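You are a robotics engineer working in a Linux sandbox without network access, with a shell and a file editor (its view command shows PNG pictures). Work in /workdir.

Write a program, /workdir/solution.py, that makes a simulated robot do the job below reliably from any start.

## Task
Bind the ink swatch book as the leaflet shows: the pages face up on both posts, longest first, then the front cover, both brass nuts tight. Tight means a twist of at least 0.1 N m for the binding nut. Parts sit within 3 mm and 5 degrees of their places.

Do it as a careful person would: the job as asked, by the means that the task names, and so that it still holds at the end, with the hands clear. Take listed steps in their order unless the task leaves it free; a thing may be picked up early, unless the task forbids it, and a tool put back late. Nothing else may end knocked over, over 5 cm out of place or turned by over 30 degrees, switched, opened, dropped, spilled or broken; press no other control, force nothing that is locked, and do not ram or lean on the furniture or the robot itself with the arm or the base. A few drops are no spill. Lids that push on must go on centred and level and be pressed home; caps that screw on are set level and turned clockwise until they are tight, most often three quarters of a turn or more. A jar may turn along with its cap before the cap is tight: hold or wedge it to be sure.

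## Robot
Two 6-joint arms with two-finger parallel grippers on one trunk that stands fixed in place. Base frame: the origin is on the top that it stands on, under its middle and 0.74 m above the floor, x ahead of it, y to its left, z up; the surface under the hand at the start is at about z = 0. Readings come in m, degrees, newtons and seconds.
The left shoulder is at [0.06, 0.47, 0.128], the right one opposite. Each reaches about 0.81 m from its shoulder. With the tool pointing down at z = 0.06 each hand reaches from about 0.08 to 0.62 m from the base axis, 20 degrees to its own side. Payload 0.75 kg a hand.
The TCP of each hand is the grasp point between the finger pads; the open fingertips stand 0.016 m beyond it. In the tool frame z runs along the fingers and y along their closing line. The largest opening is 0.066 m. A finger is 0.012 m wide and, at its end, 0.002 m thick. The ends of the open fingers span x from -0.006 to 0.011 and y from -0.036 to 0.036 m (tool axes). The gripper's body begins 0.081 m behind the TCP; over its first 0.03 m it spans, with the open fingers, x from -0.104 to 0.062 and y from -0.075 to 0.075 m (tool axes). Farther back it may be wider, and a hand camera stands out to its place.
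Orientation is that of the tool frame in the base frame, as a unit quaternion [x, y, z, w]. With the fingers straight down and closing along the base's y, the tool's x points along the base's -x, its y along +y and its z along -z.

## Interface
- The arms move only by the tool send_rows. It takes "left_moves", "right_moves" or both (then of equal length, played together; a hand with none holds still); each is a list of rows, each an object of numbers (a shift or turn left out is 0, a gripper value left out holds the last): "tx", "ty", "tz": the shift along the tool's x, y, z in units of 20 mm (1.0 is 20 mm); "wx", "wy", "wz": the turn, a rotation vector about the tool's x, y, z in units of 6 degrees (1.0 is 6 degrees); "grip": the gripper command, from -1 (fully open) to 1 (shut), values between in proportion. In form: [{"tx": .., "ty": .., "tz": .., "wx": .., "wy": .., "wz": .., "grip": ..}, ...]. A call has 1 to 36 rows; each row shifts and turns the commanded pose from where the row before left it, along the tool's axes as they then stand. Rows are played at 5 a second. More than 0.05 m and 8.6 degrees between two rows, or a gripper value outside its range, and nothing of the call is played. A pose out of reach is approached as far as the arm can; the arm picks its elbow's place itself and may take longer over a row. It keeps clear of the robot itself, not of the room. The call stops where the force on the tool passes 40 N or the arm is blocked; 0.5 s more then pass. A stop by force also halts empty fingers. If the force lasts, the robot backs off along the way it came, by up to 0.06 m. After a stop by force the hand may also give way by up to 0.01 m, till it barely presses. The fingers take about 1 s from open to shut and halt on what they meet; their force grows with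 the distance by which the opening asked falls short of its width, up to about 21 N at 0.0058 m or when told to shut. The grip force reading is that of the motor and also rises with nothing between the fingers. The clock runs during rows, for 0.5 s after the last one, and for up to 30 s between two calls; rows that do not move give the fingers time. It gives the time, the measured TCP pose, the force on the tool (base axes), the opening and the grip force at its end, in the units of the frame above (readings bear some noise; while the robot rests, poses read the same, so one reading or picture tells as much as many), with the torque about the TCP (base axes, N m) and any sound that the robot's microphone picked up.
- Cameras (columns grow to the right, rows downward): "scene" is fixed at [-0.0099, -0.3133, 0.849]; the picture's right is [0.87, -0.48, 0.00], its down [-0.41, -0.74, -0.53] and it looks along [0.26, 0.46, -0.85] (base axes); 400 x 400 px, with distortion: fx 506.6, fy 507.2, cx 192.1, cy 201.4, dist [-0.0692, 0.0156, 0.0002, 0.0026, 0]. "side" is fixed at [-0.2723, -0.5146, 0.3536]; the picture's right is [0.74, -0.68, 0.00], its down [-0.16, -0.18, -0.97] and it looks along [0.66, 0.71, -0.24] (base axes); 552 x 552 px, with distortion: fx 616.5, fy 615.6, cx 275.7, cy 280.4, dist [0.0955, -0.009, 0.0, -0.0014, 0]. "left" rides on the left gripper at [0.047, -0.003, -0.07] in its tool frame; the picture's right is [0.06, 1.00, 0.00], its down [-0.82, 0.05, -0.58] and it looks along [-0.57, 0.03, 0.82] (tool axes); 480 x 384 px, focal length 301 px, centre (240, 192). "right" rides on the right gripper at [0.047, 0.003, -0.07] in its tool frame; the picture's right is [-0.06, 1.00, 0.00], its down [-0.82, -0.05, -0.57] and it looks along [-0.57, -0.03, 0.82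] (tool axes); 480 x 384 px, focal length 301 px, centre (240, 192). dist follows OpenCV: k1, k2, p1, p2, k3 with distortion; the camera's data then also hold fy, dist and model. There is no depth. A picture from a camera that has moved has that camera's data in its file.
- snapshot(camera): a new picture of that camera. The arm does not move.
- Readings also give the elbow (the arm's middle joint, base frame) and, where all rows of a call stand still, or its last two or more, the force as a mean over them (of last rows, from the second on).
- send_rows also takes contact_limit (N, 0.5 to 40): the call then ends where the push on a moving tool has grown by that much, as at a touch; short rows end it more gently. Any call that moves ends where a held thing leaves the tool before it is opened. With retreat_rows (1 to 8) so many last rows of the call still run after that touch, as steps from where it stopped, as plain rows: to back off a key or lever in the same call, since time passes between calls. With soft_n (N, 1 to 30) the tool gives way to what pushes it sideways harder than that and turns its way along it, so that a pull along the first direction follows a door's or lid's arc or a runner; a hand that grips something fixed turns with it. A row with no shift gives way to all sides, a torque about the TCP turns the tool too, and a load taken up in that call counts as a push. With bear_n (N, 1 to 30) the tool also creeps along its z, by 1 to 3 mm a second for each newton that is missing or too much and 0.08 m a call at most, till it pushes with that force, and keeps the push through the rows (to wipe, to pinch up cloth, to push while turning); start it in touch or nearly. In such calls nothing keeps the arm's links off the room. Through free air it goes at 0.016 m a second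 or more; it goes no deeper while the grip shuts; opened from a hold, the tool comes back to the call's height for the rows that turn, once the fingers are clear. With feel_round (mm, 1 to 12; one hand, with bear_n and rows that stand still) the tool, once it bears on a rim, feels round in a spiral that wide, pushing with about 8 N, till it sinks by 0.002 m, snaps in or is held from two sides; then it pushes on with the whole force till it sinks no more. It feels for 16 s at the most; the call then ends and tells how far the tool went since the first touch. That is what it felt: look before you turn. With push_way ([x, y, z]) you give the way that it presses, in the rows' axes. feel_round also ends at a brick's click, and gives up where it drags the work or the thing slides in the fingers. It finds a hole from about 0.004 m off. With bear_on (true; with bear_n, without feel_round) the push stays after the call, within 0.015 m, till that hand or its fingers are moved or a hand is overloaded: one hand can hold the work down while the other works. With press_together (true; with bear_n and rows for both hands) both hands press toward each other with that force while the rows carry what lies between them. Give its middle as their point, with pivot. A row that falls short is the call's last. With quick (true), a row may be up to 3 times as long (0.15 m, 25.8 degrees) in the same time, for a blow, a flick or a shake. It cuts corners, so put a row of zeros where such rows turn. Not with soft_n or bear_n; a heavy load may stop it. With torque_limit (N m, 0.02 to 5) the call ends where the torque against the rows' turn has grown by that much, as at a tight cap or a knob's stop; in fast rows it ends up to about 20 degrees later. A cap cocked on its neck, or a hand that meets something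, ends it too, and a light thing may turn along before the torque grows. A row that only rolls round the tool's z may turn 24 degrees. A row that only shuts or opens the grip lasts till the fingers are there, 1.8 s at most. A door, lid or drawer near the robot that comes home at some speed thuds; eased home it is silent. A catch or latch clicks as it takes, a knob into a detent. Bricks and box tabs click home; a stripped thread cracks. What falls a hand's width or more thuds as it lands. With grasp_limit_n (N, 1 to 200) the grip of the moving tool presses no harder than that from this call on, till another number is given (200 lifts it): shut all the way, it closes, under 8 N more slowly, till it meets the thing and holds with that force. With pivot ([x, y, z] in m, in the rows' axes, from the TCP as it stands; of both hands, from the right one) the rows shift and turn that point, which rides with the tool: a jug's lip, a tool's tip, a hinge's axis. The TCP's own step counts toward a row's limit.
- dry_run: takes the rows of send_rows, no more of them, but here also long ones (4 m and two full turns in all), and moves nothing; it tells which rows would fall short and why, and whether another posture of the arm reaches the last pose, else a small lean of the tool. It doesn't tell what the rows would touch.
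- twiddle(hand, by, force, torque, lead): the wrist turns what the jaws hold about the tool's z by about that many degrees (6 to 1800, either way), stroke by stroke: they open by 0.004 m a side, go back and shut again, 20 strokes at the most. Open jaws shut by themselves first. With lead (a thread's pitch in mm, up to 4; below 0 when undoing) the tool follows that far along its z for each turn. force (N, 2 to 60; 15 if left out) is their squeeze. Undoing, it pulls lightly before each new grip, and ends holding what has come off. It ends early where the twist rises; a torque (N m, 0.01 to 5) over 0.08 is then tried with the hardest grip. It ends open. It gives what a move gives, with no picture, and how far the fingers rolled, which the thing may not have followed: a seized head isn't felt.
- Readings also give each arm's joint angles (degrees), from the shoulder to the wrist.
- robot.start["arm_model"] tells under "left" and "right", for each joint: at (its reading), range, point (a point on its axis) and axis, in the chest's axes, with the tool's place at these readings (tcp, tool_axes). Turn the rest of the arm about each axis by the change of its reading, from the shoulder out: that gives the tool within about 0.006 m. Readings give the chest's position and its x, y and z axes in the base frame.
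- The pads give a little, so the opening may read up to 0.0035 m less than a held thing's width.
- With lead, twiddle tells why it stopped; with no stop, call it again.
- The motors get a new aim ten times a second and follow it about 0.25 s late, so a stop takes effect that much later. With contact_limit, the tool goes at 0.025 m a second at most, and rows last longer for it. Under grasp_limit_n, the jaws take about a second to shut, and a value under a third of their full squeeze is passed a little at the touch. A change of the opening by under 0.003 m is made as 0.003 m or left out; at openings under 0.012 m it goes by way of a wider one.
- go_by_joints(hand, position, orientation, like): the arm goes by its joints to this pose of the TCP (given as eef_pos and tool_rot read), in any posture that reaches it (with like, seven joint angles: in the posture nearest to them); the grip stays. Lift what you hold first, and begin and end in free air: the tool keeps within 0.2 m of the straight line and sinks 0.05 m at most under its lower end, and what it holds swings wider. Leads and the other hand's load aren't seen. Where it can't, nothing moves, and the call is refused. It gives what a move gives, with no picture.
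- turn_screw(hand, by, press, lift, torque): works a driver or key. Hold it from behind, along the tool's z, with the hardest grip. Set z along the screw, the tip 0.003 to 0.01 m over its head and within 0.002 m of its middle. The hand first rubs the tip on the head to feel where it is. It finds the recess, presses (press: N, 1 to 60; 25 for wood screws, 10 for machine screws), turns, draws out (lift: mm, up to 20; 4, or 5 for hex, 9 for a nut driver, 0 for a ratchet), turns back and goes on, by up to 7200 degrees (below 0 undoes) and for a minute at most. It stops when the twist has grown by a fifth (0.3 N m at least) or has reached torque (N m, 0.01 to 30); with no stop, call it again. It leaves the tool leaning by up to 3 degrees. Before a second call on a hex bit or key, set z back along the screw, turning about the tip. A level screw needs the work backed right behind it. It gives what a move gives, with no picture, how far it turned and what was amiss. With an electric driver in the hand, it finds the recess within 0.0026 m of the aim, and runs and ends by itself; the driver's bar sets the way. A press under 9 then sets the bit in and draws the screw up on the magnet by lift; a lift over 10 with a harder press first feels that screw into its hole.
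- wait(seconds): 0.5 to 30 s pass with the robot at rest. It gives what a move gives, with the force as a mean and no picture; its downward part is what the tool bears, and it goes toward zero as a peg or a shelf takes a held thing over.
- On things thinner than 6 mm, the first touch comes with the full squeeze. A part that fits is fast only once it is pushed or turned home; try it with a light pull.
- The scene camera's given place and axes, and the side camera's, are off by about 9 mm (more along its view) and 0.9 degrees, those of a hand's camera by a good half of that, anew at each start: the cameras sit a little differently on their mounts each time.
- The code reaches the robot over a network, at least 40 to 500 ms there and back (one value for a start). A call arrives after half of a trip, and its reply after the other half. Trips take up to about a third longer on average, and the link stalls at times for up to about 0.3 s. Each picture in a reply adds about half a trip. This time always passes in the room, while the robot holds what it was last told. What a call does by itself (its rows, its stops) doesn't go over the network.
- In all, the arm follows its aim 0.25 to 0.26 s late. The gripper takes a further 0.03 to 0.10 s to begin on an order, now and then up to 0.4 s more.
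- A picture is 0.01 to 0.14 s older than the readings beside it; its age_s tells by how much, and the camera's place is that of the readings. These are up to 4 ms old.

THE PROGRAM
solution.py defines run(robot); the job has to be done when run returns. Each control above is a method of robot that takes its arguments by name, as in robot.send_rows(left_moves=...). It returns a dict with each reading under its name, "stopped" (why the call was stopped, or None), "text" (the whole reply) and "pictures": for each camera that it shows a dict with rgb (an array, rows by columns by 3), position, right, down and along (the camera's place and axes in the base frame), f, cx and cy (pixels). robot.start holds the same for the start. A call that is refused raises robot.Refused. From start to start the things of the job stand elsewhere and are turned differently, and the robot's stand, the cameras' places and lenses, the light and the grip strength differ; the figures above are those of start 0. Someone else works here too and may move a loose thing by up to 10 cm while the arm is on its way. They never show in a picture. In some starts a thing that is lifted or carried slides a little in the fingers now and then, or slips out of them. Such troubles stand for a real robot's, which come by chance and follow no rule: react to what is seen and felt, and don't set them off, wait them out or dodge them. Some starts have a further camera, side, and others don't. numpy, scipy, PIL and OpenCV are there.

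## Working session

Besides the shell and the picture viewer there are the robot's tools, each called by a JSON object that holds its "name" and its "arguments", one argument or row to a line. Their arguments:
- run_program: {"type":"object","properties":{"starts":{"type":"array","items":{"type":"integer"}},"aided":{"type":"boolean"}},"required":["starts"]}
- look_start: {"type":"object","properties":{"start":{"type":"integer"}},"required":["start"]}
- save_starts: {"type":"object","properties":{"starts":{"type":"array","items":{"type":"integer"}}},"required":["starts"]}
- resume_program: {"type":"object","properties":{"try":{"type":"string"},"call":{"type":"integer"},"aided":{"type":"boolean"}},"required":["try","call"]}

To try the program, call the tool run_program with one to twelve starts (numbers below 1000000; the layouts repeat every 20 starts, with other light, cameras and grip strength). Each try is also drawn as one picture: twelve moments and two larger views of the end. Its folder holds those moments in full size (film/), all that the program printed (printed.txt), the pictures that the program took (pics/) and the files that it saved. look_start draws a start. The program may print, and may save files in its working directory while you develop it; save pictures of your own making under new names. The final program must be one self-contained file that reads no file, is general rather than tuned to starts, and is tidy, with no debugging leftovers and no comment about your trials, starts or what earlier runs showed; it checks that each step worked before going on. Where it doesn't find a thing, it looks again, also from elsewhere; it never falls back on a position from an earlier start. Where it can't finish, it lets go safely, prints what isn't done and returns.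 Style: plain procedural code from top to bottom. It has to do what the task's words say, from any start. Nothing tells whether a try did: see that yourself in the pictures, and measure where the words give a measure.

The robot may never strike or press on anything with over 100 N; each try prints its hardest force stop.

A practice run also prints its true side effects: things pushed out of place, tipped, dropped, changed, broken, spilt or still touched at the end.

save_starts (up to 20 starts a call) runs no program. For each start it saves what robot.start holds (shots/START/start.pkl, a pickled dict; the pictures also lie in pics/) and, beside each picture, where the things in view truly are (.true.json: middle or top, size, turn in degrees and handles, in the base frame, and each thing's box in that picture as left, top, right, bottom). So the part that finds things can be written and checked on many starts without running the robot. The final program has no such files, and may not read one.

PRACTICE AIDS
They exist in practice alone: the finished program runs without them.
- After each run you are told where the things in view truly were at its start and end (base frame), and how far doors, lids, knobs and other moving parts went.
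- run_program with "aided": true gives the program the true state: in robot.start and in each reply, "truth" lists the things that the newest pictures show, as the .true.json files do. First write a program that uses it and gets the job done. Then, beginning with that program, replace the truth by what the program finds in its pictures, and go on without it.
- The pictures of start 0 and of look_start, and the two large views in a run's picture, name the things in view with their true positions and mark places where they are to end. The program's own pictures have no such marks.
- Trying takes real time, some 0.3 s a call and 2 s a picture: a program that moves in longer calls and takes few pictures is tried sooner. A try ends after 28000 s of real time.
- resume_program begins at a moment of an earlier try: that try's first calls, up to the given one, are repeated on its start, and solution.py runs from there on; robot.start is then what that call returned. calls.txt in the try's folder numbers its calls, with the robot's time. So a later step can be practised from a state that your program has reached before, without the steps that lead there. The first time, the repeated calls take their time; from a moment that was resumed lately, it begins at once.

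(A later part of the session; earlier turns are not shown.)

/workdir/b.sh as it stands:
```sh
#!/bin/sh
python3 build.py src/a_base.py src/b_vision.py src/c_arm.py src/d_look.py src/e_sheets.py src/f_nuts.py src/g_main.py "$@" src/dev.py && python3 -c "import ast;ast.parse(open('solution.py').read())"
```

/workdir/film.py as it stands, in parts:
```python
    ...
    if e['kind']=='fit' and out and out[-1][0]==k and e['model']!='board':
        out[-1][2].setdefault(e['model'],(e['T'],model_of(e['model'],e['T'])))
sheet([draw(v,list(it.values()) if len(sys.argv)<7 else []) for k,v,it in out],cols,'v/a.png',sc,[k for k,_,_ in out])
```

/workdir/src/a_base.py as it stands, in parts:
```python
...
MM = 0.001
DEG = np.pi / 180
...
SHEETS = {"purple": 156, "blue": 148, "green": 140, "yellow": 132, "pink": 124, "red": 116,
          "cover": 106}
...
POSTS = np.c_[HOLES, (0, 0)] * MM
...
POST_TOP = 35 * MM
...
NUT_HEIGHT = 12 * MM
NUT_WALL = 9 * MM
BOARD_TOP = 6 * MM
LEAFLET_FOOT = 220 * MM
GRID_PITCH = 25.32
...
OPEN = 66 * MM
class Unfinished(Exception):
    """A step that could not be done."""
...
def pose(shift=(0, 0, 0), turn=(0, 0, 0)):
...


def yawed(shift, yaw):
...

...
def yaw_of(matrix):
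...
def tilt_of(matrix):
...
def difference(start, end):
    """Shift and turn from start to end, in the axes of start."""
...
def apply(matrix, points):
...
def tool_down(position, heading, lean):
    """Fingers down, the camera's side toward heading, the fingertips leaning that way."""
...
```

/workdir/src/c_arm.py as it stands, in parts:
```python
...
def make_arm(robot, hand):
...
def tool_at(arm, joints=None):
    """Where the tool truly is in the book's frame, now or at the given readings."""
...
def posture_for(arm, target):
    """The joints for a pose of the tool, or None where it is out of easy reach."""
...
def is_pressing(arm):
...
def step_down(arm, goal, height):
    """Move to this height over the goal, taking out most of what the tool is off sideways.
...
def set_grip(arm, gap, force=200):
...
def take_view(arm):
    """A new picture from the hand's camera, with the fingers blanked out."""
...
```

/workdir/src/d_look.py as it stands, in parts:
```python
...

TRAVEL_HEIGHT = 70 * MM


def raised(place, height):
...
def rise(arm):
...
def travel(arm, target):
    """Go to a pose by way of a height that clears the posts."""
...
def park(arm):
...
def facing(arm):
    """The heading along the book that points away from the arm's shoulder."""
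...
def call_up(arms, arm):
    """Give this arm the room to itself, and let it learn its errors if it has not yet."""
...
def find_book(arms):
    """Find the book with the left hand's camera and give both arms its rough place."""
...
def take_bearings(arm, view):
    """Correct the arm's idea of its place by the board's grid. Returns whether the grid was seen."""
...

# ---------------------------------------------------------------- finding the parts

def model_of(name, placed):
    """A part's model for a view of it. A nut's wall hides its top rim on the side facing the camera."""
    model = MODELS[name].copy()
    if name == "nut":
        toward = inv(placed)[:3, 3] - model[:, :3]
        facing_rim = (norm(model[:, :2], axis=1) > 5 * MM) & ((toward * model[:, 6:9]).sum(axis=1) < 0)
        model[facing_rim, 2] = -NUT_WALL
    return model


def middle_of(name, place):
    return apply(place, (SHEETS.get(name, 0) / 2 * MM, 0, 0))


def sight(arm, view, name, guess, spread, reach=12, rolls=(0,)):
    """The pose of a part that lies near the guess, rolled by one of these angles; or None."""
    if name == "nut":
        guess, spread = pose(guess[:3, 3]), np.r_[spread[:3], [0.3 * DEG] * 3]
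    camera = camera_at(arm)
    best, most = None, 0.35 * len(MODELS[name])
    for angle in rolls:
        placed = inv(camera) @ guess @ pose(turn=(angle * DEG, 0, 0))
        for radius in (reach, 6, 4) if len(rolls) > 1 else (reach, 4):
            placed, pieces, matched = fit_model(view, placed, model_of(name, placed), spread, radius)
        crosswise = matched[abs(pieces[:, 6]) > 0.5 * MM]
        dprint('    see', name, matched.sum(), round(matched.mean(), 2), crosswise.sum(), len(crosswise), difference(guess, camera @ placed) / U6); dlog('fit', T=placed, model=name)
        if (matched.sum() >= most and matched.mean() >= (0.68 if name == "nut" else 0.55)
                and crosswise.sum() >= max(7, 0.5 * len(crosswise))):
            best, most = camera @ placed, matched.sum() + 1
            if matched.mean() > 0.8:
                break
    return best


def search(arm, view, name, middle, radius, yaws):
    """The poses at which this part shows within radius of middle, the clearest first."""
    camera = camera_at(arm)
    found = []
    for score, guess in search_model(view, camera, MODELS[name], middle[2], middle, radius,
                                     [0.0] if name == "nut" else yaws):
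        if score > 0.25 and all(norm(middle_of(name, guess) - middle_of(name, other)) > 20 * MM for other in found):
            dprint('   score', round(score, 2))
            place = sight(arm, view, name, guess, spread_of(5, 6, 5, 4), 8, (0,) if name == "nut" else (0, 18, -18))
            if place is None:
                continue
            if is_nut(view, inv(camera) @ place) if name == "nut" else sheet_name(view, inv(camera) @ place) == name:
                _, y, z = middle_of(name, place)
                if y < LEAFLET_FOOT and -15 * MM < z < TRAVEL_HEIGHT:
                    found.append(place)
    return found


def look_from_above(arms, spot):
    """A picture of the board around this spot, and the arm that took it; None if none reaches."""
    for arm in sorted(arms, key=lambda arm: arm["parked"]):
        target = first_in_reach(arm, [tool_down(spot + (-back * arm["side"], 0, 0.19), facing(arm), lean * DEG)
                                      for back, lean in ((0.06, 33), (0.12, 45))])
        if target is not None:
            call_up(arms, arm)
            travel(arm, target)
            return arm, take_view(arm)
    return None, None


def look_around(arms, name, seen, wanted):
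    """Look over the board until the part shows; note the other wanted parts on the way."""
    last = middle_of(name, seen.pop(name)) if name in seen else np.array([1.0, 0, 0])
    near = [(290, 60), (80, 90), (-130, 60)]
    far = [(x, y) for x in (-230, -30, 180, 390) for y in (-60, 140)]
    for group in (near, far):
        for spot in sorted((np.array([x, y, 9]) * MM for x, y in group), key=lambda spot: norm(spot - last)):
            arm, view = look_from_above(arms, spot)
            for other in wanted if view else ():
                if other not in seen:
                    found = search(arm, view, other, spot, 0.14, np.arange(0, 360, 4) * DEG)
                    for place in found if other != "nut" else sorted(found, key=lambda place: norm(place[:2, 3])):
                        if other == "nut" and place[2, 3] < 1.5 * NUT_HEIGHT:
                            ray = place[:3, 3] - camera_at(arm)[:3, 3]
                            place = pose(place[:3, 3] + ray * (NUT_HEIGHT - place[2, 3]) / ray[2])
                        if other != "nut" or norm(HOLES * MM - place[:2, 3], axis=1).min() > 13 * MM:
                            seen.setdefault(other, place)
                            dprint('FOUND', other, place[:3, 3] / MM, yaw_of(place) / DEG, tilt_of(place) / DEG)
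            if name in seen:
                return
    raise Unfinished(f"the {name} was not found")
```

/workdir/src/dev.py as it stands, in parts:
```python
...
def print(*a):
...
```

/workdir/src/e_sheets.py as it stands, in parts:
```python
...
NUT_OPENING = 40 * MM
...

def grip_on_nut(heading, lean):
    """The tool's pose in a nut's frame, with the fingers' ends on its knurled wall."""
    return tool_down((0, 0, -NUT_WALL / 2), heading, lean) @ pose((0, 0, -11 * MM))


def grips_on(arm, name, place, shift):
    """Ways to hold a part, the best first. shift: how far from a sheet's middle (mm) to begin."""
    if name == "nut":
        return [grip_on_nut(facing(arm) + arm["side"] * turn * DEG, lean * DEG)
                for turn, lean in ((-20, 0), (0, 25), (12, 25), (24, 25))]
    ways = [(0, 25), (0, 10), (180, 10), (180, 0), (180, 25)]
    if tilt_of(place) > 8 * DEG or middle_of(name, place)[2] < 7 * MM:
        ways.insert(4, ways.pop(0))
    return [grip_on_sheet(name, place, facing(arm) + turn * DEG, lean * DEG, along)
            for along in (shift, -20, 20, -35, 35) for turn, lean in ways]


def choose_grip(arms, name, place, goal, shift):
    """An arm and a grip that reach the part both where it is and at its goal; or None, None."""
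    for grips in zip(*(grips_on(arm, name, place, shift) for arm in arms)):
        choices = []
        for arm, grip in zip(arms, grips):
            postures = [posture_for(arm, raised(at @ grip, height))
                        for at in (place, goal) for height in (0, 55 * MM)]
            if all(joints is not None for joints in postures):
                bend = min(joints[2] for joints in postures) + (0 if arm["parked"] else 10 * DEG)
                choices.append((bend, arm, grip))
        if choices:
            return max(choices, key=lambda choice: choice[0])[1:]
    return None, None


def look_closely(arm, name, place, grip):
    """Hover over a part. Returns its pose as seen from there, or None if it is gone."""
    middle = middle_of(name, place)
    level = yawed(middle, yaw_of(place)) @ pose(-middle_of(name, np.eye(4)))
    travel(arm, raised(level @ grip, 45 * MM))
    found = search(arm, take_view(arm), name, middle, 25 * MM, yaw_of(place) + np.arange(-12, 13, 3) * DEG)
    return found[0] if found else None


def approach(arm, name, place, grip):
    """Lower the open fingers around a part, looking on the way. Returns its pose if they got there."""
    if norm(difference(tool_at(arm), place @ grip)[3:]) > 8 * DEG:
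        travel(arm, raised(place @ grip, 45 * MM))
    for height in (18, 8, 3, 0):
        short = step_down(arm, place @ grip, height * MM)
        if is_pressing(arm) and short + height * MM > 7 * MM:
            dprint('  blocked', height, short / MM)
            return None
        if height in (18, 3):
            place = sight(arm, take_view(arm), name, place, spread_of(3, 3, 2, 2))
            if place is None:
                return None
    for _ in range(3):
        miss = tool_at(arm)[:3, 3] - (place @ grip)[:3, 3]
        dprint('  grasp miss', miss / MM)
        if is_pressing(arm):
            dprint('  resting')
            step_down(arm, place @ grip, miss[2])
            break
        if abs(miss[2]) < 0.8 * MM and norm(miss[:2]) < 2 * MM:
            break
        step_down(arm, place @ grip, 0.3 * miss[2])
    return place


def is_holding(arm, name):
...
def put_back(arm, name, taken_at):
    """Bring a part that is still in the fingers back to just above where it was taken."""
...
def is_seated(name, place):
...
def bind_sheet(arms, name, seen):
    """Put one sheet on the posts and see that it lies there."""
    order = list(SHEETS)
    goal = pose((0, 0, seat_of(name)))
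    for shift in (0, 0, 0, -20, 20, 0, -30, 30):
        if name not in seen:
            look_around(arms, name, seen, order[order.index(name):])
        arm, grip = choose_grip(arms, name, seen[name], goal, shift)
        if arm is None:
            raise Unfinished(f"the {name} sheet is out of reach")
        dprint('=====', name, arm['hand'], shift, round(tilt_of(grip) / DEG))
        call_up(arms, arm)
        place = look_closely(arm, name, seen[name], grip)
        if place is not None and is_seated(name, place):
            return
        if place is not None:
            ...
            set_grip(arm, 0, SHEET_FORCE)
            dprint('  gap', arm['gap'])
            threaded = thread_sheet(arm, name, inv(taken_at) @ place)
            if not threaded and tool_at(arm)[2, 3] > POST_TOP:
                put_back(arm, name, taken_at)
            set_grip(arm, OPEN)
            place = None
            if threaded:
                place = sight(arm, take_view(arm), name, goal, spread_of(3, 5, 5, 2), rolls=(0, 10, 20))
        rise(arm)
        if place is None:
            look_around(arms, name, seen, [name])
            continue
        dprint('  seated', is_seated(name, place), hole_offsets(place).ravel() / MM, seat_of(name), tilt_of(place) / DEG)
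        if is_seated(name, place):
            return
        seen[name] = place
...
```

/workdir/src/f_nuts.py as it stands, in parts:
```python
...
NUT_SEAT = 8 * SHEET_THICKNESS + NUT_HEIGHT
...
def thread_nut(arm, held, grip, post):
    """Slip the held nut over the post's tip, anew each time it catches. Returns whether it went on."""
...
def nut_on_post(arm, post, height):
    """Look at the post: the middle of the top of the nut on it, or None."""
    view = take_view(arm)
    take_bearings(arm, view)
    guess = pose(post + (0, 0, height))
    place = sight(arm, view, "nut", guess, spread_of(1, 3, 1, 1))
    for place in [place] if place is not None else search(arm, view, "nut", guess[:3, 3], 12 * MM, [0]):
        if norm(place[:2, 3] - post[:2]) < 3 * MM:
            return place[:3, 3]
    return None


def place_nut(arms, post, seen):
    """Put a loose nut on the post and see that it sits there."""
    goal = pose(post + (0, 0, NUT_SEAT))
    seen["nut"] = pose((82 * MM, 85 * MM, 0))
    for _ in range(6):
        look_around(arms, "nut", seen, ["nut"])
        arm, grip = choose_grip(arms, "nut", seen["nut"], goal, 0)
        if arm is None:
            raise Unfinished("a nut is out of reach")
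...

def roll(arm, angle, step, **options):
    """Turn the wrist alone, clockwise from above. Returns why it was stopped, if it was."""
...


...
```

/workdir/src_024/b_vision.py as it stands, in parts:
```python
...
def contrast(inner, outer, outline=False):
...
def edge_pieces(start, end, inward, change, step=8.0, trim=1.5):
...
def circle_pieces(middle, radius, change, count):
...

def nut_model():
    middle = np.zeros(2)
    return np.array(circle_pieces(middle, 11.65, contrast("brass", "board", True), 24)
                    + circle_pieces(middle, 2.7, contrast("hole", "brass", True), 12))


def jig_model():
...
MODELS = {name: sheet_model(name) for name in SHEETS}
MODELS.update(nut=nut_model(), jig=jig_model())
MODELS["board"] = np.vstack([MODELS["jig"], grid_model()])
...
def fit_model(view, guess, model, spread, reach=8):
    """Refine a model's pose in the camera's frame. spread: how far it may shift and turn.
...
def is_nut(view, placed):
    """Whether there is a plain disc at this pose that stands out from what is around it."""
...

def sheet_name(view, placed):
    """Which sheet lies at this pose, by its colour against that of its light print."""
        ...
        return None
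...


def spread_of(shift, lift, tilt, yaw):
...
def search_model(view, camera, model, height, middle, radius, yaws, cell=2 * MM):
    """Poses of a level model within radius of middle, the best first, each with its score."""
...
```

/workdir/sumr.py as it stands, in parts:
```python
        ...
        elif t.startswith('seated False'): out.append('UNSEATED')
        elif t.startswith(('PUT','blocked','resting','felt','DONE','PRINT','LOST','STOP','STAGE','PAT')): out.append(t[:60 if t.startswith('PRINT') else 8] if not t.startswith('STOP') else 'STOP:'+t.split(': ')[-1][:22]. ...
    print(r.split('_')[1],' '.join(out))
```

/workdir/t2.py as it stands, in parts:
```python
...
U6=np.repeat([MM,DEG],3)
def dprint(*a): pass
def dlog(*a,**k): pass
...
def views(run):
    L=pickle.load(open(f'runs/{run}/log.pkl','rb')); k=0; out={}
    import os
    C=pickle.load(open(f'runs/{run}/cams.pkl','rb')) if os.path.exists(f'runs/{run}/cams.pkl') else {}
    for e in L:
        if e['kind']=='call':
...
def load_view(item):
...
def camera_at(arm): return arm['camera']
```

View /workdir/v/a.png

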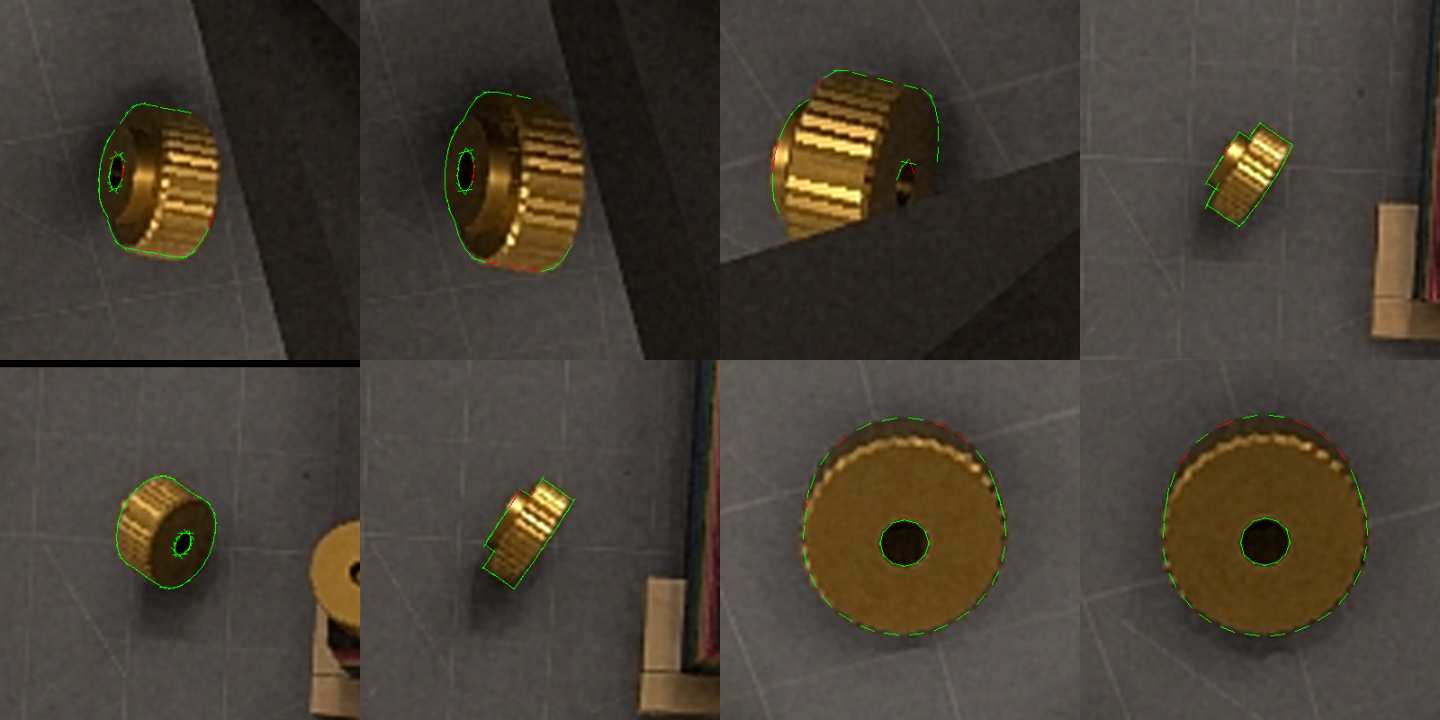

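```bash
cd /workdir && python3 - <<'E'
def sub(path,a,b,n=1):
    s=open(path).read(); assert s.count(a)>=1,(path,a); open(path,'w').write(s.replace(a,b) if n==0 else s.replace(a,b,n))
sub('src/a_base.py','''NUT_WALL = 9 * MM
''','''NUT_WALL = 9 * MM
NUT_RADIUS = 11.65 * MM
''')
sub('src/b_vision.py','''def nut_model():
    middle = np.zeros(2)
    return np.array(circle_pieces(middle, 11.65, contrast("brass", "board", True), 24)
                    + circle_pieces(middle, 2.7, contrast("hole", "brass", True), 12))
''','''def nut_model(placed, on_edge):
    """The outline of a nut's wheel and boss, and its bore, as they show at this pose in a camera's frame.

    On edge it shows its knurls, so the outline then goes by hue alone.
    """
    change = (0.55, 0.15, -0.7, 0) if on_edge else contrast("brass", "board", True)
    ways = np.array([(np.cos(a), np.sin(a), 0) for a in np.arange(0, 360, 15) * DEG])
    drums = [np.vstack([radius * ways + (0, 0, z) for z in ends])
             for radius, ends in ((11.75, (0, -9)), (7.3, (-9, -12)))]
    flats = [np.float32(points[:, :2] / points[:, 2:] * placed[2, 3] / MM)
             for points in (apply(placed, drum * MM) for drum in drums)]
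    pieces = []
    for drum, flat, other in zip(drums, flats, flats[::-1]):
        hull, cover = cv2.convexHull(flat, returnPoints=False).ravel(), cv2.convexHull(other)
        for ends in zip(hull, np.roll(hull, 1)):
            (start, end), shown = drum[list(ends)], flat[list(ends)]
            if norm(shown[0] - shown[1]) > 1 and cv2.pointPolygonTest(cover, shown.mean(axis=0).tolist(), False) < 0:
                inward = drum.mean(axis=0) - (start + end) / 2
                pieces += edge_pieces(start, end, inward / norm(inward), change, 3.0, 0)
    eye = inv(placed)[:3, 3] + (0, 0, NUT_HEIGHT / 2)
    bore = np.array(circle_pieces(np.zeros(2), 2.7, contrast("hole", "brass", True), 12))
    bore[:, 2] = 0 if eye[2] > 0 else -NUT_HEIGHT
    return np.vstack([pieces, bore]) if abs(eye[2]) > 0.3 * norm(eye) else np.array(pieces)
''')
sub('src/b_vision.py','''MODELS.update(nut=nut_model(), jig=jig_model())''','''MODELS.update(nut=nut_model(pose((0, 0, 1), (np.pi, 0, 0)), False), jig=jig_model())''')
sub('src/b_vision.py','''def sheet_name(view, placed):''','''def along_ray(camera, point, height):
    """The point at this height that lies behind or before the given one, as the camera sees it."""
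    ray = point - camera[:3, 3]
    return point + ray * (height - point[2]) / ray[2]


def brass_spots(view, camera):
    """The places on the board of the brass-coloured patches that have about a nut's size."""
    warmth = np.log((view["layers"][..., 0] + 15) / (view["layers"][..., 2] + 15))
    warmth = cv2.GaussianBlur(warmth - np.percentile(warmth, 15), (0, 0), 1.5)
    _, _, stats, pixels = cv2.connectedComponentsWithStats(np.uint8(warmth > 0.7) * view["free"])
    spots = []
    for area, pixel in zip(stats[1:, 4], pixels[1:]):
        spot = along_ray(camera, apply(camera, (*(pixel - view["centre"]) / view["f"], 1)), NUT_WALL)
        if 100 < area * (apply(inv(camera), spot)[2] / MM / view["f"]) ** 2 < 800:
            spots.append(spot * (1, 1, 0))
    return spots


def sheet_name(view, placed):''')
s=open('src/d_look.py').read()
a=s.index('def model_of(name, placed):'); b=s.index('def look_from_above')
s=s[:a]+'''def middle_of(name, place):
    return apply(place, (SHEETS.get(name, 0) / 2 * MM, 0, 0))


def sight_sheet(arm, view, name, guess, spread, reach=12, rolls=(0,)):
    """The pose of a sheet that lies near the guess, rolled by one of these angles; or None."""
    camera = camera_at(arm)
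    best, most = None, 0.35 * len(MODELS[name])
    for angle in rolls:
        placed = inv(camera) @ guess @ pose(turn=(angle * DEG, 0, 0))
        for radius in (reach, 6, 4) if len(rolls) > 1 else (reach, 4):
            placed, pieces, matched = fit_model(view, placed, MODELS[name], spread, radius)
        crosswise = matched[abs(pieces[:, 6]) > 0.5 * MM]
        dprint('    see', name, matched.sum(), round(matched.mean(), 2), crosswise.sum(), len(crosswise), difference(guess, camera @ placed) / U6); dlog('fit', T=placed, model=name)
        if matched.sum() >= most and matched.mean() >= 0.55 and crosswise.sum() >= max(7, 0.5 * len(crosswise)):
            best, most = camera @ placed, matched.sum() + 1
            if matched.mean() > 0.8:
                break
    return best


def search_sheet(arm, view, name, middle, radius, yaws):
    """The pose at which this sheet shows most clearly within radius of middle, or None."""
    camera = camera_at(arm)
    for score, guess in search_model(view, camera, MODELS[name], middle[2], middle, radius, yaws):
        if score > 0.25:
            dprint('   score', round(score, 2))
            place = sight_sheet(arm, view, name, guess, spread_of(5, 6, 5, 4), 8, (0, 18, -18))
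            if place is not None and sheet_name(view, inv(camera) @ place) == name:
                _, y, z = middle_of(name, place)
                if y < LEAFLET_FOOT and -15 * MM < z < TRAVEL_HEIGHT:
                    return place
    return None


def is_upright(place):
    return place[2, 2] > 0.7


def fit_nut(arm, view, guess, spread):
    """How well a nut that lies as guessed matches the picture (0 to 1), and its pose."""
    on_edge = tilt_of(guess) > 45 * DEG
    if on_edge:
        spread = np.r_[1.5 * MM, spread[:2], 12 * DEG, 0.5 * DEG, 0.3 * DEG]
    else:
        guess = pose(guess[:3, 3], (0 if is_upright(guess) else np.pi, 0, 0))
        spread = np.r_[spread[:3], [0.3 * DEG] * 3]
    camera = camera_at(arm)
    placed = inv(camera) @ guess
    for reach in (16, 8, 4) if on_edge else (12, 4):
        placed, _, matched = fit_model(view, placed, nut_model(placed, on_edge), spread, reach)
    dlog('fit', T=placed, model='nut', on_edge=on_edge, share=matched.mean())
    return matched.mean() * (matched.sum() >= 13), camera @ placed


def sight(arm, view, name, guess, spread):
    """The pose of a part that lies near the guess, or None."""
    if name != "nut":
        return sight_sheet(arm, view, name, guess, spread)
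    share, place = fit_nut(arm, view, guess, spread)
    dprint('    see nut', round(share, 2), difference(guess, place) / U6)
    return place if share >= NUT_MATCH else None


def flat_nuts(arm, view, middle, radius):
    """The poses of the nuts that lie flat within radius of middle, all taken as upright."""
    camera = camera_at(arm)
    places = [sight(arm, view, "nut", guess, spread_of(5, 6, 0, 0))
              for score, guess in search_model(view, camera, MODELS["nut"], middle[2], middle, radius, [0])
              if score > 0.25]
    return [place for place in places if place is not None and is_nut(view, inv(camera) @ place)]


def search_nut(arm, view, middle, radius):
    """The loose nut within radius of middle that is handiest, however it lies; or None."""
    camera = camera_at(arm)
    upright, overturned = pose((0, 0, NUT_HEIGHT)), pose(turn=(np.pi, 0, 0))
    on_edge = [yawed((0, 0, NUT_RADIUS), yaw) @ pose(turn=(0, np.pi / 2, 0)) @ pose((0, 0, NUT_WALL / 2))
               for yaw in np.arange(0, 360, 30) * DEG]
    feet = [along_ray(camera, top, NUT_HEIGHT) * (1, 1, 0) if top[2] < 1.5 * NUT_HEIGHT else top - upright[:3, 3]
            for top in (place[:3, 3] for place in flat_nuts(arm, view, middle, radius))]
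    feet += [spot for spot in brass_spots(view, camera) if norm((spot - middle)[:2]) < 1.4 * radius]
    found = []
    for index, foot in enumerate(feet):
        on_post = norm(POSTS - along_ray(camera, foot + (0, 0, NUT_WALL), POST_TOP) * (1, 1, 0), axis=1).min() < 14 * MM
        if on_post or foot[1] > LEAFLET_FOOT or any(norm(foot - other) < 12 * MM for other in feet[:index]):
            continue
        fits = [fit_nut(arm, view, pose(foot) @ lie, spread_of(6, 1.5, 0, 0)) for lie in [upright, overturned] + on_edge]
        share, place = max(fits, key=lambda fit: fit[0] + 0.08 * is_upright(fit[1]))
        dprint('   lies', foot / MM, np.array([fits[0][0], fits[1][0], max(f[0] for f in fits[2:])]), place[:3, 2])
        if share >= (NUT_MATCH if is_upright(place) else 0.8):
            found.append(place)
    return min(found, key=lambda place: norm(place[:2, 3]) - is_upright(place), default=None)


'''+s[b:]
a=s.index('                if other not in seen:'); b=s.index('            if name in seen:\n                return')
s=s[:a]+'''                if other not in seen:
                    place = (search_nut(arm, view, spot, 0.14) if other == "nut" else
                             search_sheet(arm, view, other, spot, 0.14, np.arange(0, 360, 4) * DEG))
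                    if place is not None:
                        seen[other] = place
                        dprint('FOUND', other, place[:3, 3] / MM, yaw_of(place) / DEG, tilt_of(place) / DEG)
'''+s[b:]
s=s.replace('''TRAVEL_HEIGHT = 70 * MM
''','''TRAVEL_HEIGHT = 70 * MM
''').replace('''# ---------------------------------------------------------------- finding the parts

''','''# ---------------------------------------------------------------- finding the parts

NUT_MATCH = 0.68


''')
open('src/d_look.py','w').write(s)

sub('src/e_sheets.py','''def grip_on_nut(heading, lean):
    """The tool's pose in a nut's frame, with the fingers' ends on its knurled wall."""
    return tool_down((0, 0, -NUT_WALL / 2), heading, lean) @ pose((0, 0, -11 * MM))
''','''def around_wheel(middle, heading, lean):
    """The tool's pose with the fingers' ends around the middle of a nut's wheel, clear of the board."""
    beyond = min(5 * MM, middle[2] - 1.5 * MM)
    return tool_down(middle, heading, lean) @ pose((0, 0, beyond - 16 * MM))
''')
sub('src/e_sheets.py','''        return [grip_on_nut(facing(arm) + arm["side"] * turn * DEG, lean * DEG)
                for turn, lean in ((-20, 0), (0, 25), (12, 25), (24, 25))]
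''','''        heading, ways = facing(arm), [(0, 25), (-20, 25), (24, 25)]
        if is_upright(place):
            ways = [(-20, 0), (0, 25), (12, 25), (24, 25)]
        elif tilt_of(place) > 45 * DEG:
            heading = np.arctan2(-place[1, 2], -place[0, 2])
            ways = [(turn, lean) for lean in (25, 12, 0) for turn in (0, -15, 15)]
        middle = apply(place, (0, 0, -NUT_WALL / 2))
        return [inv(place) @ around_wheel(middle, heading + arm["side"] * turn * DEG, lean * DEG)
                for turn, lean in ways]
''')
sub('src/e_sheets.py','''    middle = middle_of(name, place)
    level = yawed(middle, yaw_of(place)) @ pose(-middle_of(name, np.eye(4)))
    travel(arm, raised(level @ grip, 45 * MM))
    found = search(arm, take_view(arm), name, middle, 25 * MM, yaw_of(place) + np.arange(-12, 13, 3) * DEG)
    return found[0] if found else None
''','''    middle = middle_of(name, place)
    if name == "nut":
        travel(arm, raised(place @ grip, 45 * MM))
        return search_nut(arm, take_view(arm), middle, 20 * MM)
    level = yawed(middle, yaw_of(place)) @ pose(-middle_of(name, np.eye(4)))
    travel(arm, raised(level @ grip, 45 * MM))
    return search_sheet(arm, take_view(arm), name, middle, 25 * MM, yaw_of(place) + np.arange(-12, 13, 3) * DEG)
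''')
sub('src/e_sheets.py','''    if place is None:
        found = search(arm, view, name, middle_of(name, guess), 20 * MM,
                       yaw_of(guess) + np.arange(-9, 10, 3) * DEG)
        if not found:
            return None
        place = found[0]
''','''    if place is None and name == "nut":
        place = next(iter(flat_nuts(arm, view, guess[:3, 3], 12 * MM)), None)
    elif place is None:
        place = search_sheet(arm, view, name, middle_of(name, guess), 20 * MM,
                             yaw_of(guess) + np.arange(-9, 10, 3) * DEG)
    if place is None:
        return None
''')
sub('src/e_sheets.py','''                place = sight(arm, take_view(arm), name, goal, spread_of(3, 5, 5, 2), rolls=(0, 10, 20))''','''                place = sight_sheet(arm, take_view(arm), name, goal, spread_of(3, 5, 5, 2), rolls=(0, 10, 20))''')
sub('src/f_nuts.py','''else search(arm, view, "nut", guess[:3, 3], 12 * MM, [0]):''','''else flat_nuts(arm, view, guess[:3, 3], 12 * MM):''')
s=open('src/f_nuts.py').read()
a=s.index('def place_nut'); b=s.index('def roll')
s=s[:a]+'''def tip_nut_up(arm):
    """Set the held, fallen nut down on free board with the hand swung far the other way.

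    One that stood on its rim then lands upright; one that lay upside down lands on its rim.
    """
    spot = np.array([82 - 102 * arm["side"], 100, 15]) * MM
    target = around_wheel(spot, facing(arm) + np.pi, -45 * DEG)
    travel(arm, raised(target, 15 * MM))
    take_bearings(arm, take_view(arm))
    for height in (6, 1, 0):
        if not is_pressing(arm):
            step_down(arm, target, height * MM)


def place_nut(arms, post):
    """Put a loose nut on the post and see that it sits there."""
    seen = {"nut": pose((82 * MM, 85 * MM, 0))}
    place = None
    for _ in range(12):
        if place is None:
            look_around(arms, "nut", seen, ["nut"])
            place = seen["nut"]
        upright, axis = is_upright(place), place[:3, 2]
        arm, grip = choose_grip(arms, "nut", place, pose(post + (0, 0, NUT_SEAT)) if upright else place, 0)
        if arm is None:
            raise Unfinished("a nut is out of reach")
        dprint('===== nut' if upright else '===== TIP', arm['hand'], round(tilt_of(place @ grip) / DEG), '%.0f' % axis[2] if not upright else 0)
        call_up(arms, arm)
        set_grip(arm, NUT_OPENING)
        aimed = place @ grip
        place = look_closely(arm, "nut", place, grip)
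        if place is not None and place[:3, 2] @ axis < np.cos(10 * DEG):
            continue
        if place is not None:
            place = approach(arm, "nut", place, grip)
        placed = False
        if place is not None:
            taken_at = tool_at(arm)
            set_grip(arm, 0)
            dprint('  gap', arm['gap'])
            if not upright:
                if is_holding(arm, "nut"):
                    tip_nut_up(arm)
            elif not thread_nut(arm, inv(taken_at) @ place, grip, post):
                put_back(arm, "nut", taken_at)
            set_grip(arm, NUT_OPENING)
            placed = upright and nut_on_post(arm, post, NUT_SEAT + 5 * MM) is not None
        rise(arm)
        if placed:
            return
        set_grip(arm, OPEN)
        place = None
    raise Unfinished("a nut could not be put on its post")


'''+s[b:]
s=s.replace("        aimed = place @ grip\n","")
open('src/f_nuts.py','w').write(s)
sub('src/g_main.py','place_nut(arms, post, seen)','place_nut(arms, post)')
sub('t2.py',"def dprint(*a): pass","import os\ndef dprint(*a):\n    if os.environ.get('V'): print(*a)")
sub('film.py',"out[-1][2].setdefault(e['model'],(e['T'],model_of(e['model'],e['T'])))","""if e['model']!='nut': out[-1][2].setdefault(e['model'],(e['T'],MODELS[e['model']]))
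        elif e.get('share',1)>out[-1][2].get('s',0): out[-1][2].update(s=e.get('share',1),nut=(e['T'],nut_model(e['T'],e.get('on_edge',False))))""")
sub('film.py',"list(it.values())","[x for q,x in it.items() if q!='s']")
E
./b.sh && cat > n2.py <<'E'
# search_nut on logged views
exec(open('t2.py').read())
import re,sys
for r in sorted(glob.glob(sys.argv[1])):
    r=r[5:]; V=views(r); txt=open(f'runs/{r}/dev.txt').read()
    ks=sorted({int(k) for k in re.findall(r'\[(\d+)\] +see nut',txt)})
    wide=[k for k in ks if V[k][1]['tool'][2,3]>0.15]
    close=[min(q for q in ks if q>int(k)) for k in re.findall(r'\[(\d+)\] ===== nut',txt) if any(q>int(k) for q in ks)]
    out=[]
    for k in sorted(wide[:6]+close[:4]):
        v,a=load_view(V[k]); T=V[k][1]['tool']; log=[]
        def dprint(*x):
            if x[0].strip()=='lies': log.append('(%d,%d %.2f %.2f %.2f)'%(*x[1][:2],*x[2]))
        spot=np.r_[T[:2,3]+((0.06,0) if k in wide else 0),.009 if k in wide else .012]
        p=search_nut(a,v,spot,0.14 if k in wide else 0.02)
        out.append(('W' if k in wide else 'C')+str(k)+''.join(log)+('-' if p is None else '>%.0f'%p[2,2]))
    print(r[4:],' '.join(out))
E
time python3 n2.py 'runs/02[45]_start*'
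```

```text
start1 W349(135,83 0.93 0.79 0.53)(37,84 1.00 0.94 0.53)(132,0 0.00 0.00 0.30)(117,-2 0.00 0.00 0.00)>1 C353(135,83 1.00 0.76 0.40)>1 W433(38,83 0.92 0.92 0.55)(133,-2 0.00 0.00 0.30)(118,-4 0.00 0.00 0.34)>1 C437(38,84 0.98 0.71 0.45)>1
start12 W342(126,84 0.90 0.79 0.59)(36,84 1.00 1.00 0.50)(131,0 0.00 0.00 0.38)(115,-2 0.00 0.00 0.36)>1 W350(37,84 1.00 1.00 0.52)(131,0 0.00 0.00 0.34)(116,-2 0.00 0.00 0.33)>1 W350(37,84 1.00 1.00 0.52)(131,0 0.00 0.00 0.34)(116,-2 0.00 0.00 0.33)>1 C354(36,85 0.90 0.69 0.41)>1 W429(129,0 0.00 0.00 0.34)(114,-2 0.00 0.00 0.36)- W431(194,148 0.93 0.86 0.57)(124,0 0.00 0.00 0.38)>1
start13 W352(127,84 0.88 0.74 0.74)(37,84 1.00 1.00 0.50)(131,-1 0.00 0.33 0.44)(116,0 0.00 0.00 0.43)>1 C356(127,84 1.00 0.83 0.48)>1 W369(128,83 0.88 0.71 0.78)(37,84 1.00 1.00 0.53)(132,0 0.00 0.00 0.00)(117,-1 0.00 0.00 0.41)>1 C373(37,85 0.95 0.76 0.48)>1 W451(128,82 0.90 0.76 0.65)(131,-1 0.00 0.38 0.41)(116,-2 0.00 0.00 0.33)>1 C455(128,83 0.95 0.74 0.45)>1
start5 W350(102,97 0.86 0.76 0.57)(36,84 1.00 1.00 0.55)(131,-1 0.33 0.00 0.36)(115,-4 0.00 0.00 0.36)>1 C354(101,97 0.93 0.69 0.44)>1 W431(36,84 1.00 1.00 0.53)(130,-1 0.31 0.00 0.34)(115,-3 0.00 0.00 0.34)>1 C435(37,85 0.98 0.74 0.47)>1
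start7 W339(105,76 0.86 0.74 0.70)(37,84 1.00 1.00 0.50)(132,-2 0.00 0.00 0.34)(116,-4 0.00 0.00 0.36)>1 C343(105,76 0.98 0.71 0.52)>1 W424(37,84 0.97 0.97 0.60)(131,-1 0.00 0.00 0.36)(116,-3 0.00 0.00 0.39)>1 C428(37,85 0.98 0.71 0.50)>1 W462(27,88 1.00 1.00 0.52)(130,-1 0.00 0.00 0.33)(115,-4 0.00 0.00 0.31)>1 C466(28,89 0.95 0.69 0.42)>1 W501(26,89 1.00 1.00 0.52)(131,-1 0.00 0.00 0.33)(115,-3 0.00 0.00 0.37)>1 C505(26,90 0.95 0.69 0.44)>1
start8 W459(101,96 0.90 0.90 0.59)(36,84 1.00 1.00 0.55)(131,-2 0.00 0.00 0.31)(116,-4 0.00 0.00 0.39)>1 C463(102,96 0.90 0.69 0.47)>1 W545(35,84 1.00 1.00 0.57)(129,-1 0.00 0.31 0.30)(114,-3 0.00 0.00 0.44)>1 C549(36,85 0.98 0.74 0.45)>1
start12 W310(127,84 0.90 0.79 0.58)(37,84 1.00 1.00 0.50)(132,-1 0.00 0.00 0.28)(116,-3 0.00 0.00 0.00)>1 C314(37,84 1.00 0.76 0.45)>1 W402(127,84 0.90 0.81 0.56)(132,-1 0.00 0.31 0.44)(116,-3 0.00 0.31 0.32)>1 C406(126,84 1.00 0.74 0.45)>1
start14 W321(127,85 0.93 0.93 0.61)(37,85 1.00 1.00 0.50)(132,-1 0.00 0.00 0.34)(116,-2 0.00 0.00 0.30)>1 C325(37,84 0.98 0.74 0.50)>1 W408(126,85 0.90 0.86 0.60)(131,-1 0.00 0.00 0.32)(116,-3 0.00 0.00 0.32)>1 C412(126,84 0.93 0.71 0.50)>1
start16 W322(36,84 1.00 1.00 0.53)(126,85 0.88 0.76 0.48)(131,-1 0.00 0.00 0.31)(116,-3 0.00 0.00 0.39)>1 W329(126,85 0.90 0.79 0.52)(-34,144 0.95 0.95 0.55)(132,-1 0.00 0.00 0.29)(116,-3 0.00 0.00 0.41)>1 W329(126,85 0.90 0.79 0.52)(-34,144 0.95 0.95 0.55)(132,-1 0.00 0.00 0.29)(116,-3 0.00 0.00 0.41)>1 C333(-34,144 0.90 0.71 0.47)>1 W417(126,84 0.90 0.76 0.52)(130,-2 0.00 0.00 0.34)(114,-3 0.00 0.00 0.38)>1 C421(126,85 1.00 0.74 0.47)>1
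start17 W321(126,84 0.88 0.71 0.55)(36,84 1.00 1.00 0.57)(131,-2 0.33 0.00 0.38)(116,-3 0.31 0.33 0.40)>1 C325(36,84 0.86 0.76 0.45)>1 W337(127,84 0.93 0.76 0.56)(131,-2 0.00 0.31 0.34)(117,-3 0.00 0.31 0.37)(29,70 0.36 0.36 0.93)>1 C341(127,84 0.90 0.74 0.52)>1 W426(129,-1 0.00 0.00 0.41)(115,-1 0.00 0.00 0.32)(28,71 0.00 0.39 0.90)>-0 W428(123,1 0.33 0.43 0.39)- W430- W432(26,69 0.50 0.40 0.97)>0 C438- C453-
start18 W306(126,85 0.88 0.76 0.77)(36,85 1.00 1.00 0.53)(131,-1 0.00 0.00 0.34)(116,-1 0.00 0.00 0.46)>1 C310(37,85 0.93 0.76 0.56)>1 W396(126,84 0.86 0.83 0.65)(131,-1 0.00 0.00 0.36)(116,-2 0.00 0.00 0.37)>1 C400(127,84 0.95 0.71 0.53)>1
start19 W327(127,85 0.90 0.81 0.54)(37,85 1.00 1.00 0.52)(132,0 0.00 0.00 0.32)(116,-2 0.00 0.00 0.40)>1 C331(37,85 0.95 0.71 0.48)>1 W417(126,84 0.95 0.83 0.55)(130,-1 0.00 0.31 0.29)(114,-3 0.00 0.00 0.39)>1 C421(127,84 0.95 0.71 0.51)>1
start2 W397(127,84 0.90 0.79 0.52)(36,84 1.00 1.00 0.53)(132,-2 0.00 0.31 0.31)(116,-4 0.00 0.00 0.38)>1 C401(36,84 1.00 0.74 0.51)>1 W483(126,84 0.93 0.83 0.70)(131,-2 0.00 0.00 0.39)(115,-3 0.00 0.00 0.30)>1 C487(126,85 0.98 0.74 0.52)>1
start8 W312(101,97 0.93 0.95 0.59)(36,85 1.00 0.97 0.55)(131,0 0.00 0.00 0.41)(116,0 0.00 0.00 0.44)>1 C316(37,84 0.98 0.74 0.50)>1 W398(101,96 0.88 0.93 0.59)(131,0 0.00 0.00 0.41)(115,-1 0.00 0.00 0.36)>1 C402(101,96 0.88 0.64 0.47)>1
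real	1m12.972s
user	1m9.904s
sys	0m1.181s
```

```bash
cd /workdir && python3 - <<'E'
def sub(path,a,b,n=1):
    s=open(path).read(); assert s.count(a)>=1,(path,a); open(path,'w').write(s.replace(a,b) if n==0 else s.replace(a,b,n))
sub('src/e_sheets.py','''    """An arm and a grip that reach the part both where it is and at its goal; or None, None."""
''','''    """An arm and a grip that reach the part both where it is and at its goal; or None, None."""
    if name == "nut" and not is_upright(place):
        goal = place
''')
sub('src/e_sheets.py','''def approach(arm, name, place, grip):''','''def hover_over(arms, name, place, goal, shift=0):
    """Bring an arm over a part. Returns the arm, the part's pose (None if it is gone) and a grip."""
    for _ in range(3):
        arm, grip = choose_grip(arms, name, place, goal, shift)
        if arm is None:
            break
        dprint('=====', name, arm['hand'], shift, round(tilt_of(place @ grip) / DEG))
        call_up(arms, arm)
        place = look_closely(arm, name, place, grip)
        if place is not None:
            grip = choose_grip([arm], name, place, goal, shift)[1]
        if grip is not None:
            return arm, place, grip
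    raise Unfinished(f"the {name} part is out of reach")


def approach(arm, name, place, grip):''')
s=open('src/e_sheets.py').read()
a=s.index("        arm, grip = choose_grip(arms, name, seen[name], goal, shift)"); b=s.index("        if place is not None:\n            taken_at")
s=s[:a]+'''        arm, place, grip = hover_over(arms, name, seen[name], goal, shift)
        if place is not None and is_seated(name, place):
            return
        if place is not None:
            place = approach(arm, name, place, grip)
'''+s[b:]
open('src/e_sheets.py','w').write(s)
s=open('src/f_nuts.py').read()
a=s.index('def place_nut'); b=s.index('def roll')
s=s[:a]+'''def place_nut(arms, post):
    """Put a loose nut on the post and see that it sits there."""
    seen = {"nut": pose((82 * MM, 85 * MM, 0))}
    for _ in range(12):
        look_around(arms, "nut", seen, ["nut"])
        arm, place, grip = hover_over(arms, "nut", seen["nut"], pose(post + (0, 0, NUT_SEAT)))
        if place is not None:
            set_grip(arm, NUT_OPENING)
            place = approach(arm, "nut", place, grip)
        placed = False
        if place is not None:
            taken_at = tool_at(arm)
            set_grip(arm, 0)
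            dprint('  gap', arm['gap'])
            if is_holding(arm, "nut") and not is_upright(place):
                dprint('TIP%.0f' % place[2, 2])
                tip_nut_up(arm)
            elif not thread_nut(arm, inv(taken_at) @ place, grip, post):
                put_back(arm, "nut", taken_at)
            set_grip(arm, NUT_OPENING)
            placed = is_upright(place) and nut_on_post(arm, post, NUT_SEAT + 5 * MM) is not None
        rise(arm)
        if placed:
            return
        set_grip(arm, OPEN)
    raise Unfinished("a nut could not be put on its post")


'''+s[b:]
open('src/f_nuts.py','w').write(s)
E
sed -i "s/'STOP','STAGE'/'STOP','TIP','STAGE'/" sumr.py
cat > exp_tip.py <<'E'


def stage_tip(arms, rng, near, wrong):
    """practice only: lay a nut on its rim (or on further to upside down)"""
    arm = arms[0]; call_up(arms, arm); set_grip(arm, OPEN)
    arm, view = look_from_above([arm], np.r_[near[:2], .009])
    place = search_nut(arm, view, np.r_[near[:2], .009], 0.03)
    if place is None: dprint('STAGE lost'); return None
    a = place[:3, 2]
    heading = np.arctan2(a[1], a[0]) if abs(a[2]) < .5 else -20 * DEG
    for h in (0, -12, 12):
        pick = around_wheel(apply(place, (0, 0, -NUT_WALL / 2)), heading + h * DEG, 25 * DEG)
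        if posture_for(arm, pick) is not None: break
    set_grip(arm, NUT_OPENING)
    travel(arm, raised(pick, .045))
    approach(arm, "nut", place, inv(place) @ pick); set_grip(arm, 0)
    for _ in range(200):
        spot = np.r_[near[:2] + rng.uniform(-.012, .012, 2), .0145]
        target = around_wheel(spot, rng.uniform(60, 200 if near[0] < 0.06 else 120) * DEG if not wrong else 170 * DEG, -45 * DEG)
        if posture_for(arm, target) is not None and posture_for(arm, raised(target, .05)) is not None: break
    else: target = raised(pick, .05); dprint('STAGE no pose')
    travel(arm, raised(target, .03))
    travel(arm, raised(target, .015)) if 0 else step_down(arm, target, .015)
    for h in (6, 1, 0): step_down(arm, target, h * MM)
    set_grip(arm, NUT_OPENING); rise(arm); dprint('STAGE')
    return spot


def run(robot):
    arms = [make_arm(robot, hand) for hand in ("left", "right")]
    rng = np.random.default_rng(int(robot.start['left_eef_pos'][0] * 1e4))
    find_book(arms)
    spot = stage_tip(arms, rng, np.array([.037, .085]), True)
    stage_tip(arms, rng, spot, False)
    seen = {"nut": pose((82 * MM, 85 * MM, 0))}
    look_around(arms, "nut", seen, ["nut"])
    stage_tip(arms, rng, seen["nut"][:3, 3], False)
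    for post in POSTS:
        place_nut(arms, post)
    for arm in arms: park(arm)
E
./b.sh exp_tip.py
```

```text
(no output)
```

{"name": "run_program", "arguments": {
  "starts": [0,12]
}}

```text
start 0: the program ran to its end; ended at 264 s after 161 calls; force stops 0; side effects: none; picture: runs/026_start0/film.png
truly, at the start (base frame, m): purple swatch page middle [0.318, -0.085, 0.017], turned -88.0 degrees; blue swatch page middle [0.22, 0.345, 0.017], turned -93.0 degrees; green swatch page middle [0.416, -0.085, 0.017], turned -89.0 degrees; yellow swatch page middle [0.416, 0.345, 0.017], turned -87.0 degrees; pink swatch page middle [0.22, -0.085, 0.017], turned -92.0 degrees; red swatch page middle [0.318, 0.345, 0.017], turned -91.0 degrees; front cover middle [0.418, 0.13, 0.017], turned -90.0 degrees; binding nut middle [0.343, 0.175, 0.012], turned 90.0 degrees; binding nut middle [0.343, 0.085, 0.012], turned 90.0 degrees; grey project board middle [0.318, 0.13, 0.008], turned -90.0 degrees; back cover middle [0.258, 0.13, 0.023], turned -90.0 degrees; swatch book leaflet middle [0.584, 0.146, 0.133], turned -90.0 degrees
truly, at the end (base frame, m): purple swatch page middle [0.318, -0.085, 0.017], turned -88.0 degrees; blue swatch page middle [0.22, 0.345, 0.017], turned -93.0 degrees; green swatch page middle [0.416, -0.085, 0.017], turned -89.0 degrees; yellow swatch page middle [0.416, 0.345, 0.017], turned -87.0 degrees; pink swatch page middle [0.22, -0.085, 0.017], turned -92.0 degrees; red swatch page middle [0.318, 0.345, 0.017], turned -91.0 degrees; front cover middle [0.418, 0.13, 0.017], turned -90.0 degrees; binding nut middle [0.273, 0.199, 0.042], turned -94.0 degrees; binding nut middle [0.273, 0.119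, 0.042], turned 81.0 degrees; grey project board middle [0.318, 0.13, 0.008], turned -90.0 degrees; back cover middle [0.258, 0.13, 0.023], turned -90.0 degrees; swatch book leaflet middle [0.584, 0.146, 0.133], turned -90.0 degrees

start 12: the program ran to its end; ended at 277 s after 156 calls; force stops 0; side effects: none; picture: runs/026_start12/film.png
truly, at the start (base frame, m): purple swatch page middle [0.368, -0.135, 0.017], turned -88.0 degrees; blue swatch page middle [0.27, 0.295, 0.017], turned -93.0 degrees; green swatch page middle [0.466, -0.135, 0.017], turned -89.0 degrees; yellow swatch page middle [0.466, 0.295, 0.017], turned -87.0 degrees; pink swatch page middle [0.27, -0.135, 0.017], turned -92.0 degrees; red swatch page middle [0.368, 0.295, 0.017], turned -91.0 degrees; front cover middle [0.468, 0.08, 0.017], turned -90.0 degrees; binding nut middle [0.393, 0.125, 0.012], turned 90.0 degrees; binding nut middle [0.393, 0.035, 0.012], turned 90.0 degrees; back cover middle [0.308, 0.08, 0.023], turned -90.0 degrees; grey project board middle [0.368, 0.08, 0.008], turned -90.0 degrees; swatch book leaflet middle [0.634, 0.061, 0.133], turned -90.0 degrees
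truly, at the end (base frame, m): purple swatch page middle [0.368, -0.135, 0.017], turned -88.0 degrees; blue swatch page middle [0.27, 0.295, 0.017], turned -93.0 degrees; green swatch page middle [0.466, -0.135, 0.017], turned -89.0 degrees; yellow swatch page middle [0.466, 0.295, 0.017], turned -87.0 degrees; pink swatch page middle [0.27, -0.135, 0.017], turned -92.0 degrees; red swatch page middle [0.368, 0.295, 0.017], turned -91.0 degrees; front cover middle [0.468, 0.08, 0.017], turned -90.0 degrees; binding nut middle [0.322, 0.149, 0.042], turned -45.0 degrees; binding nut middle [0.323, 0.069, 0.042], turned 90.0 degrees; back cover middle [0.308, 0.08, 0.023], turned -90.0 degrees; grey project board middle [0.368, 0.08, 0.008], turned -90.0 degrees
```

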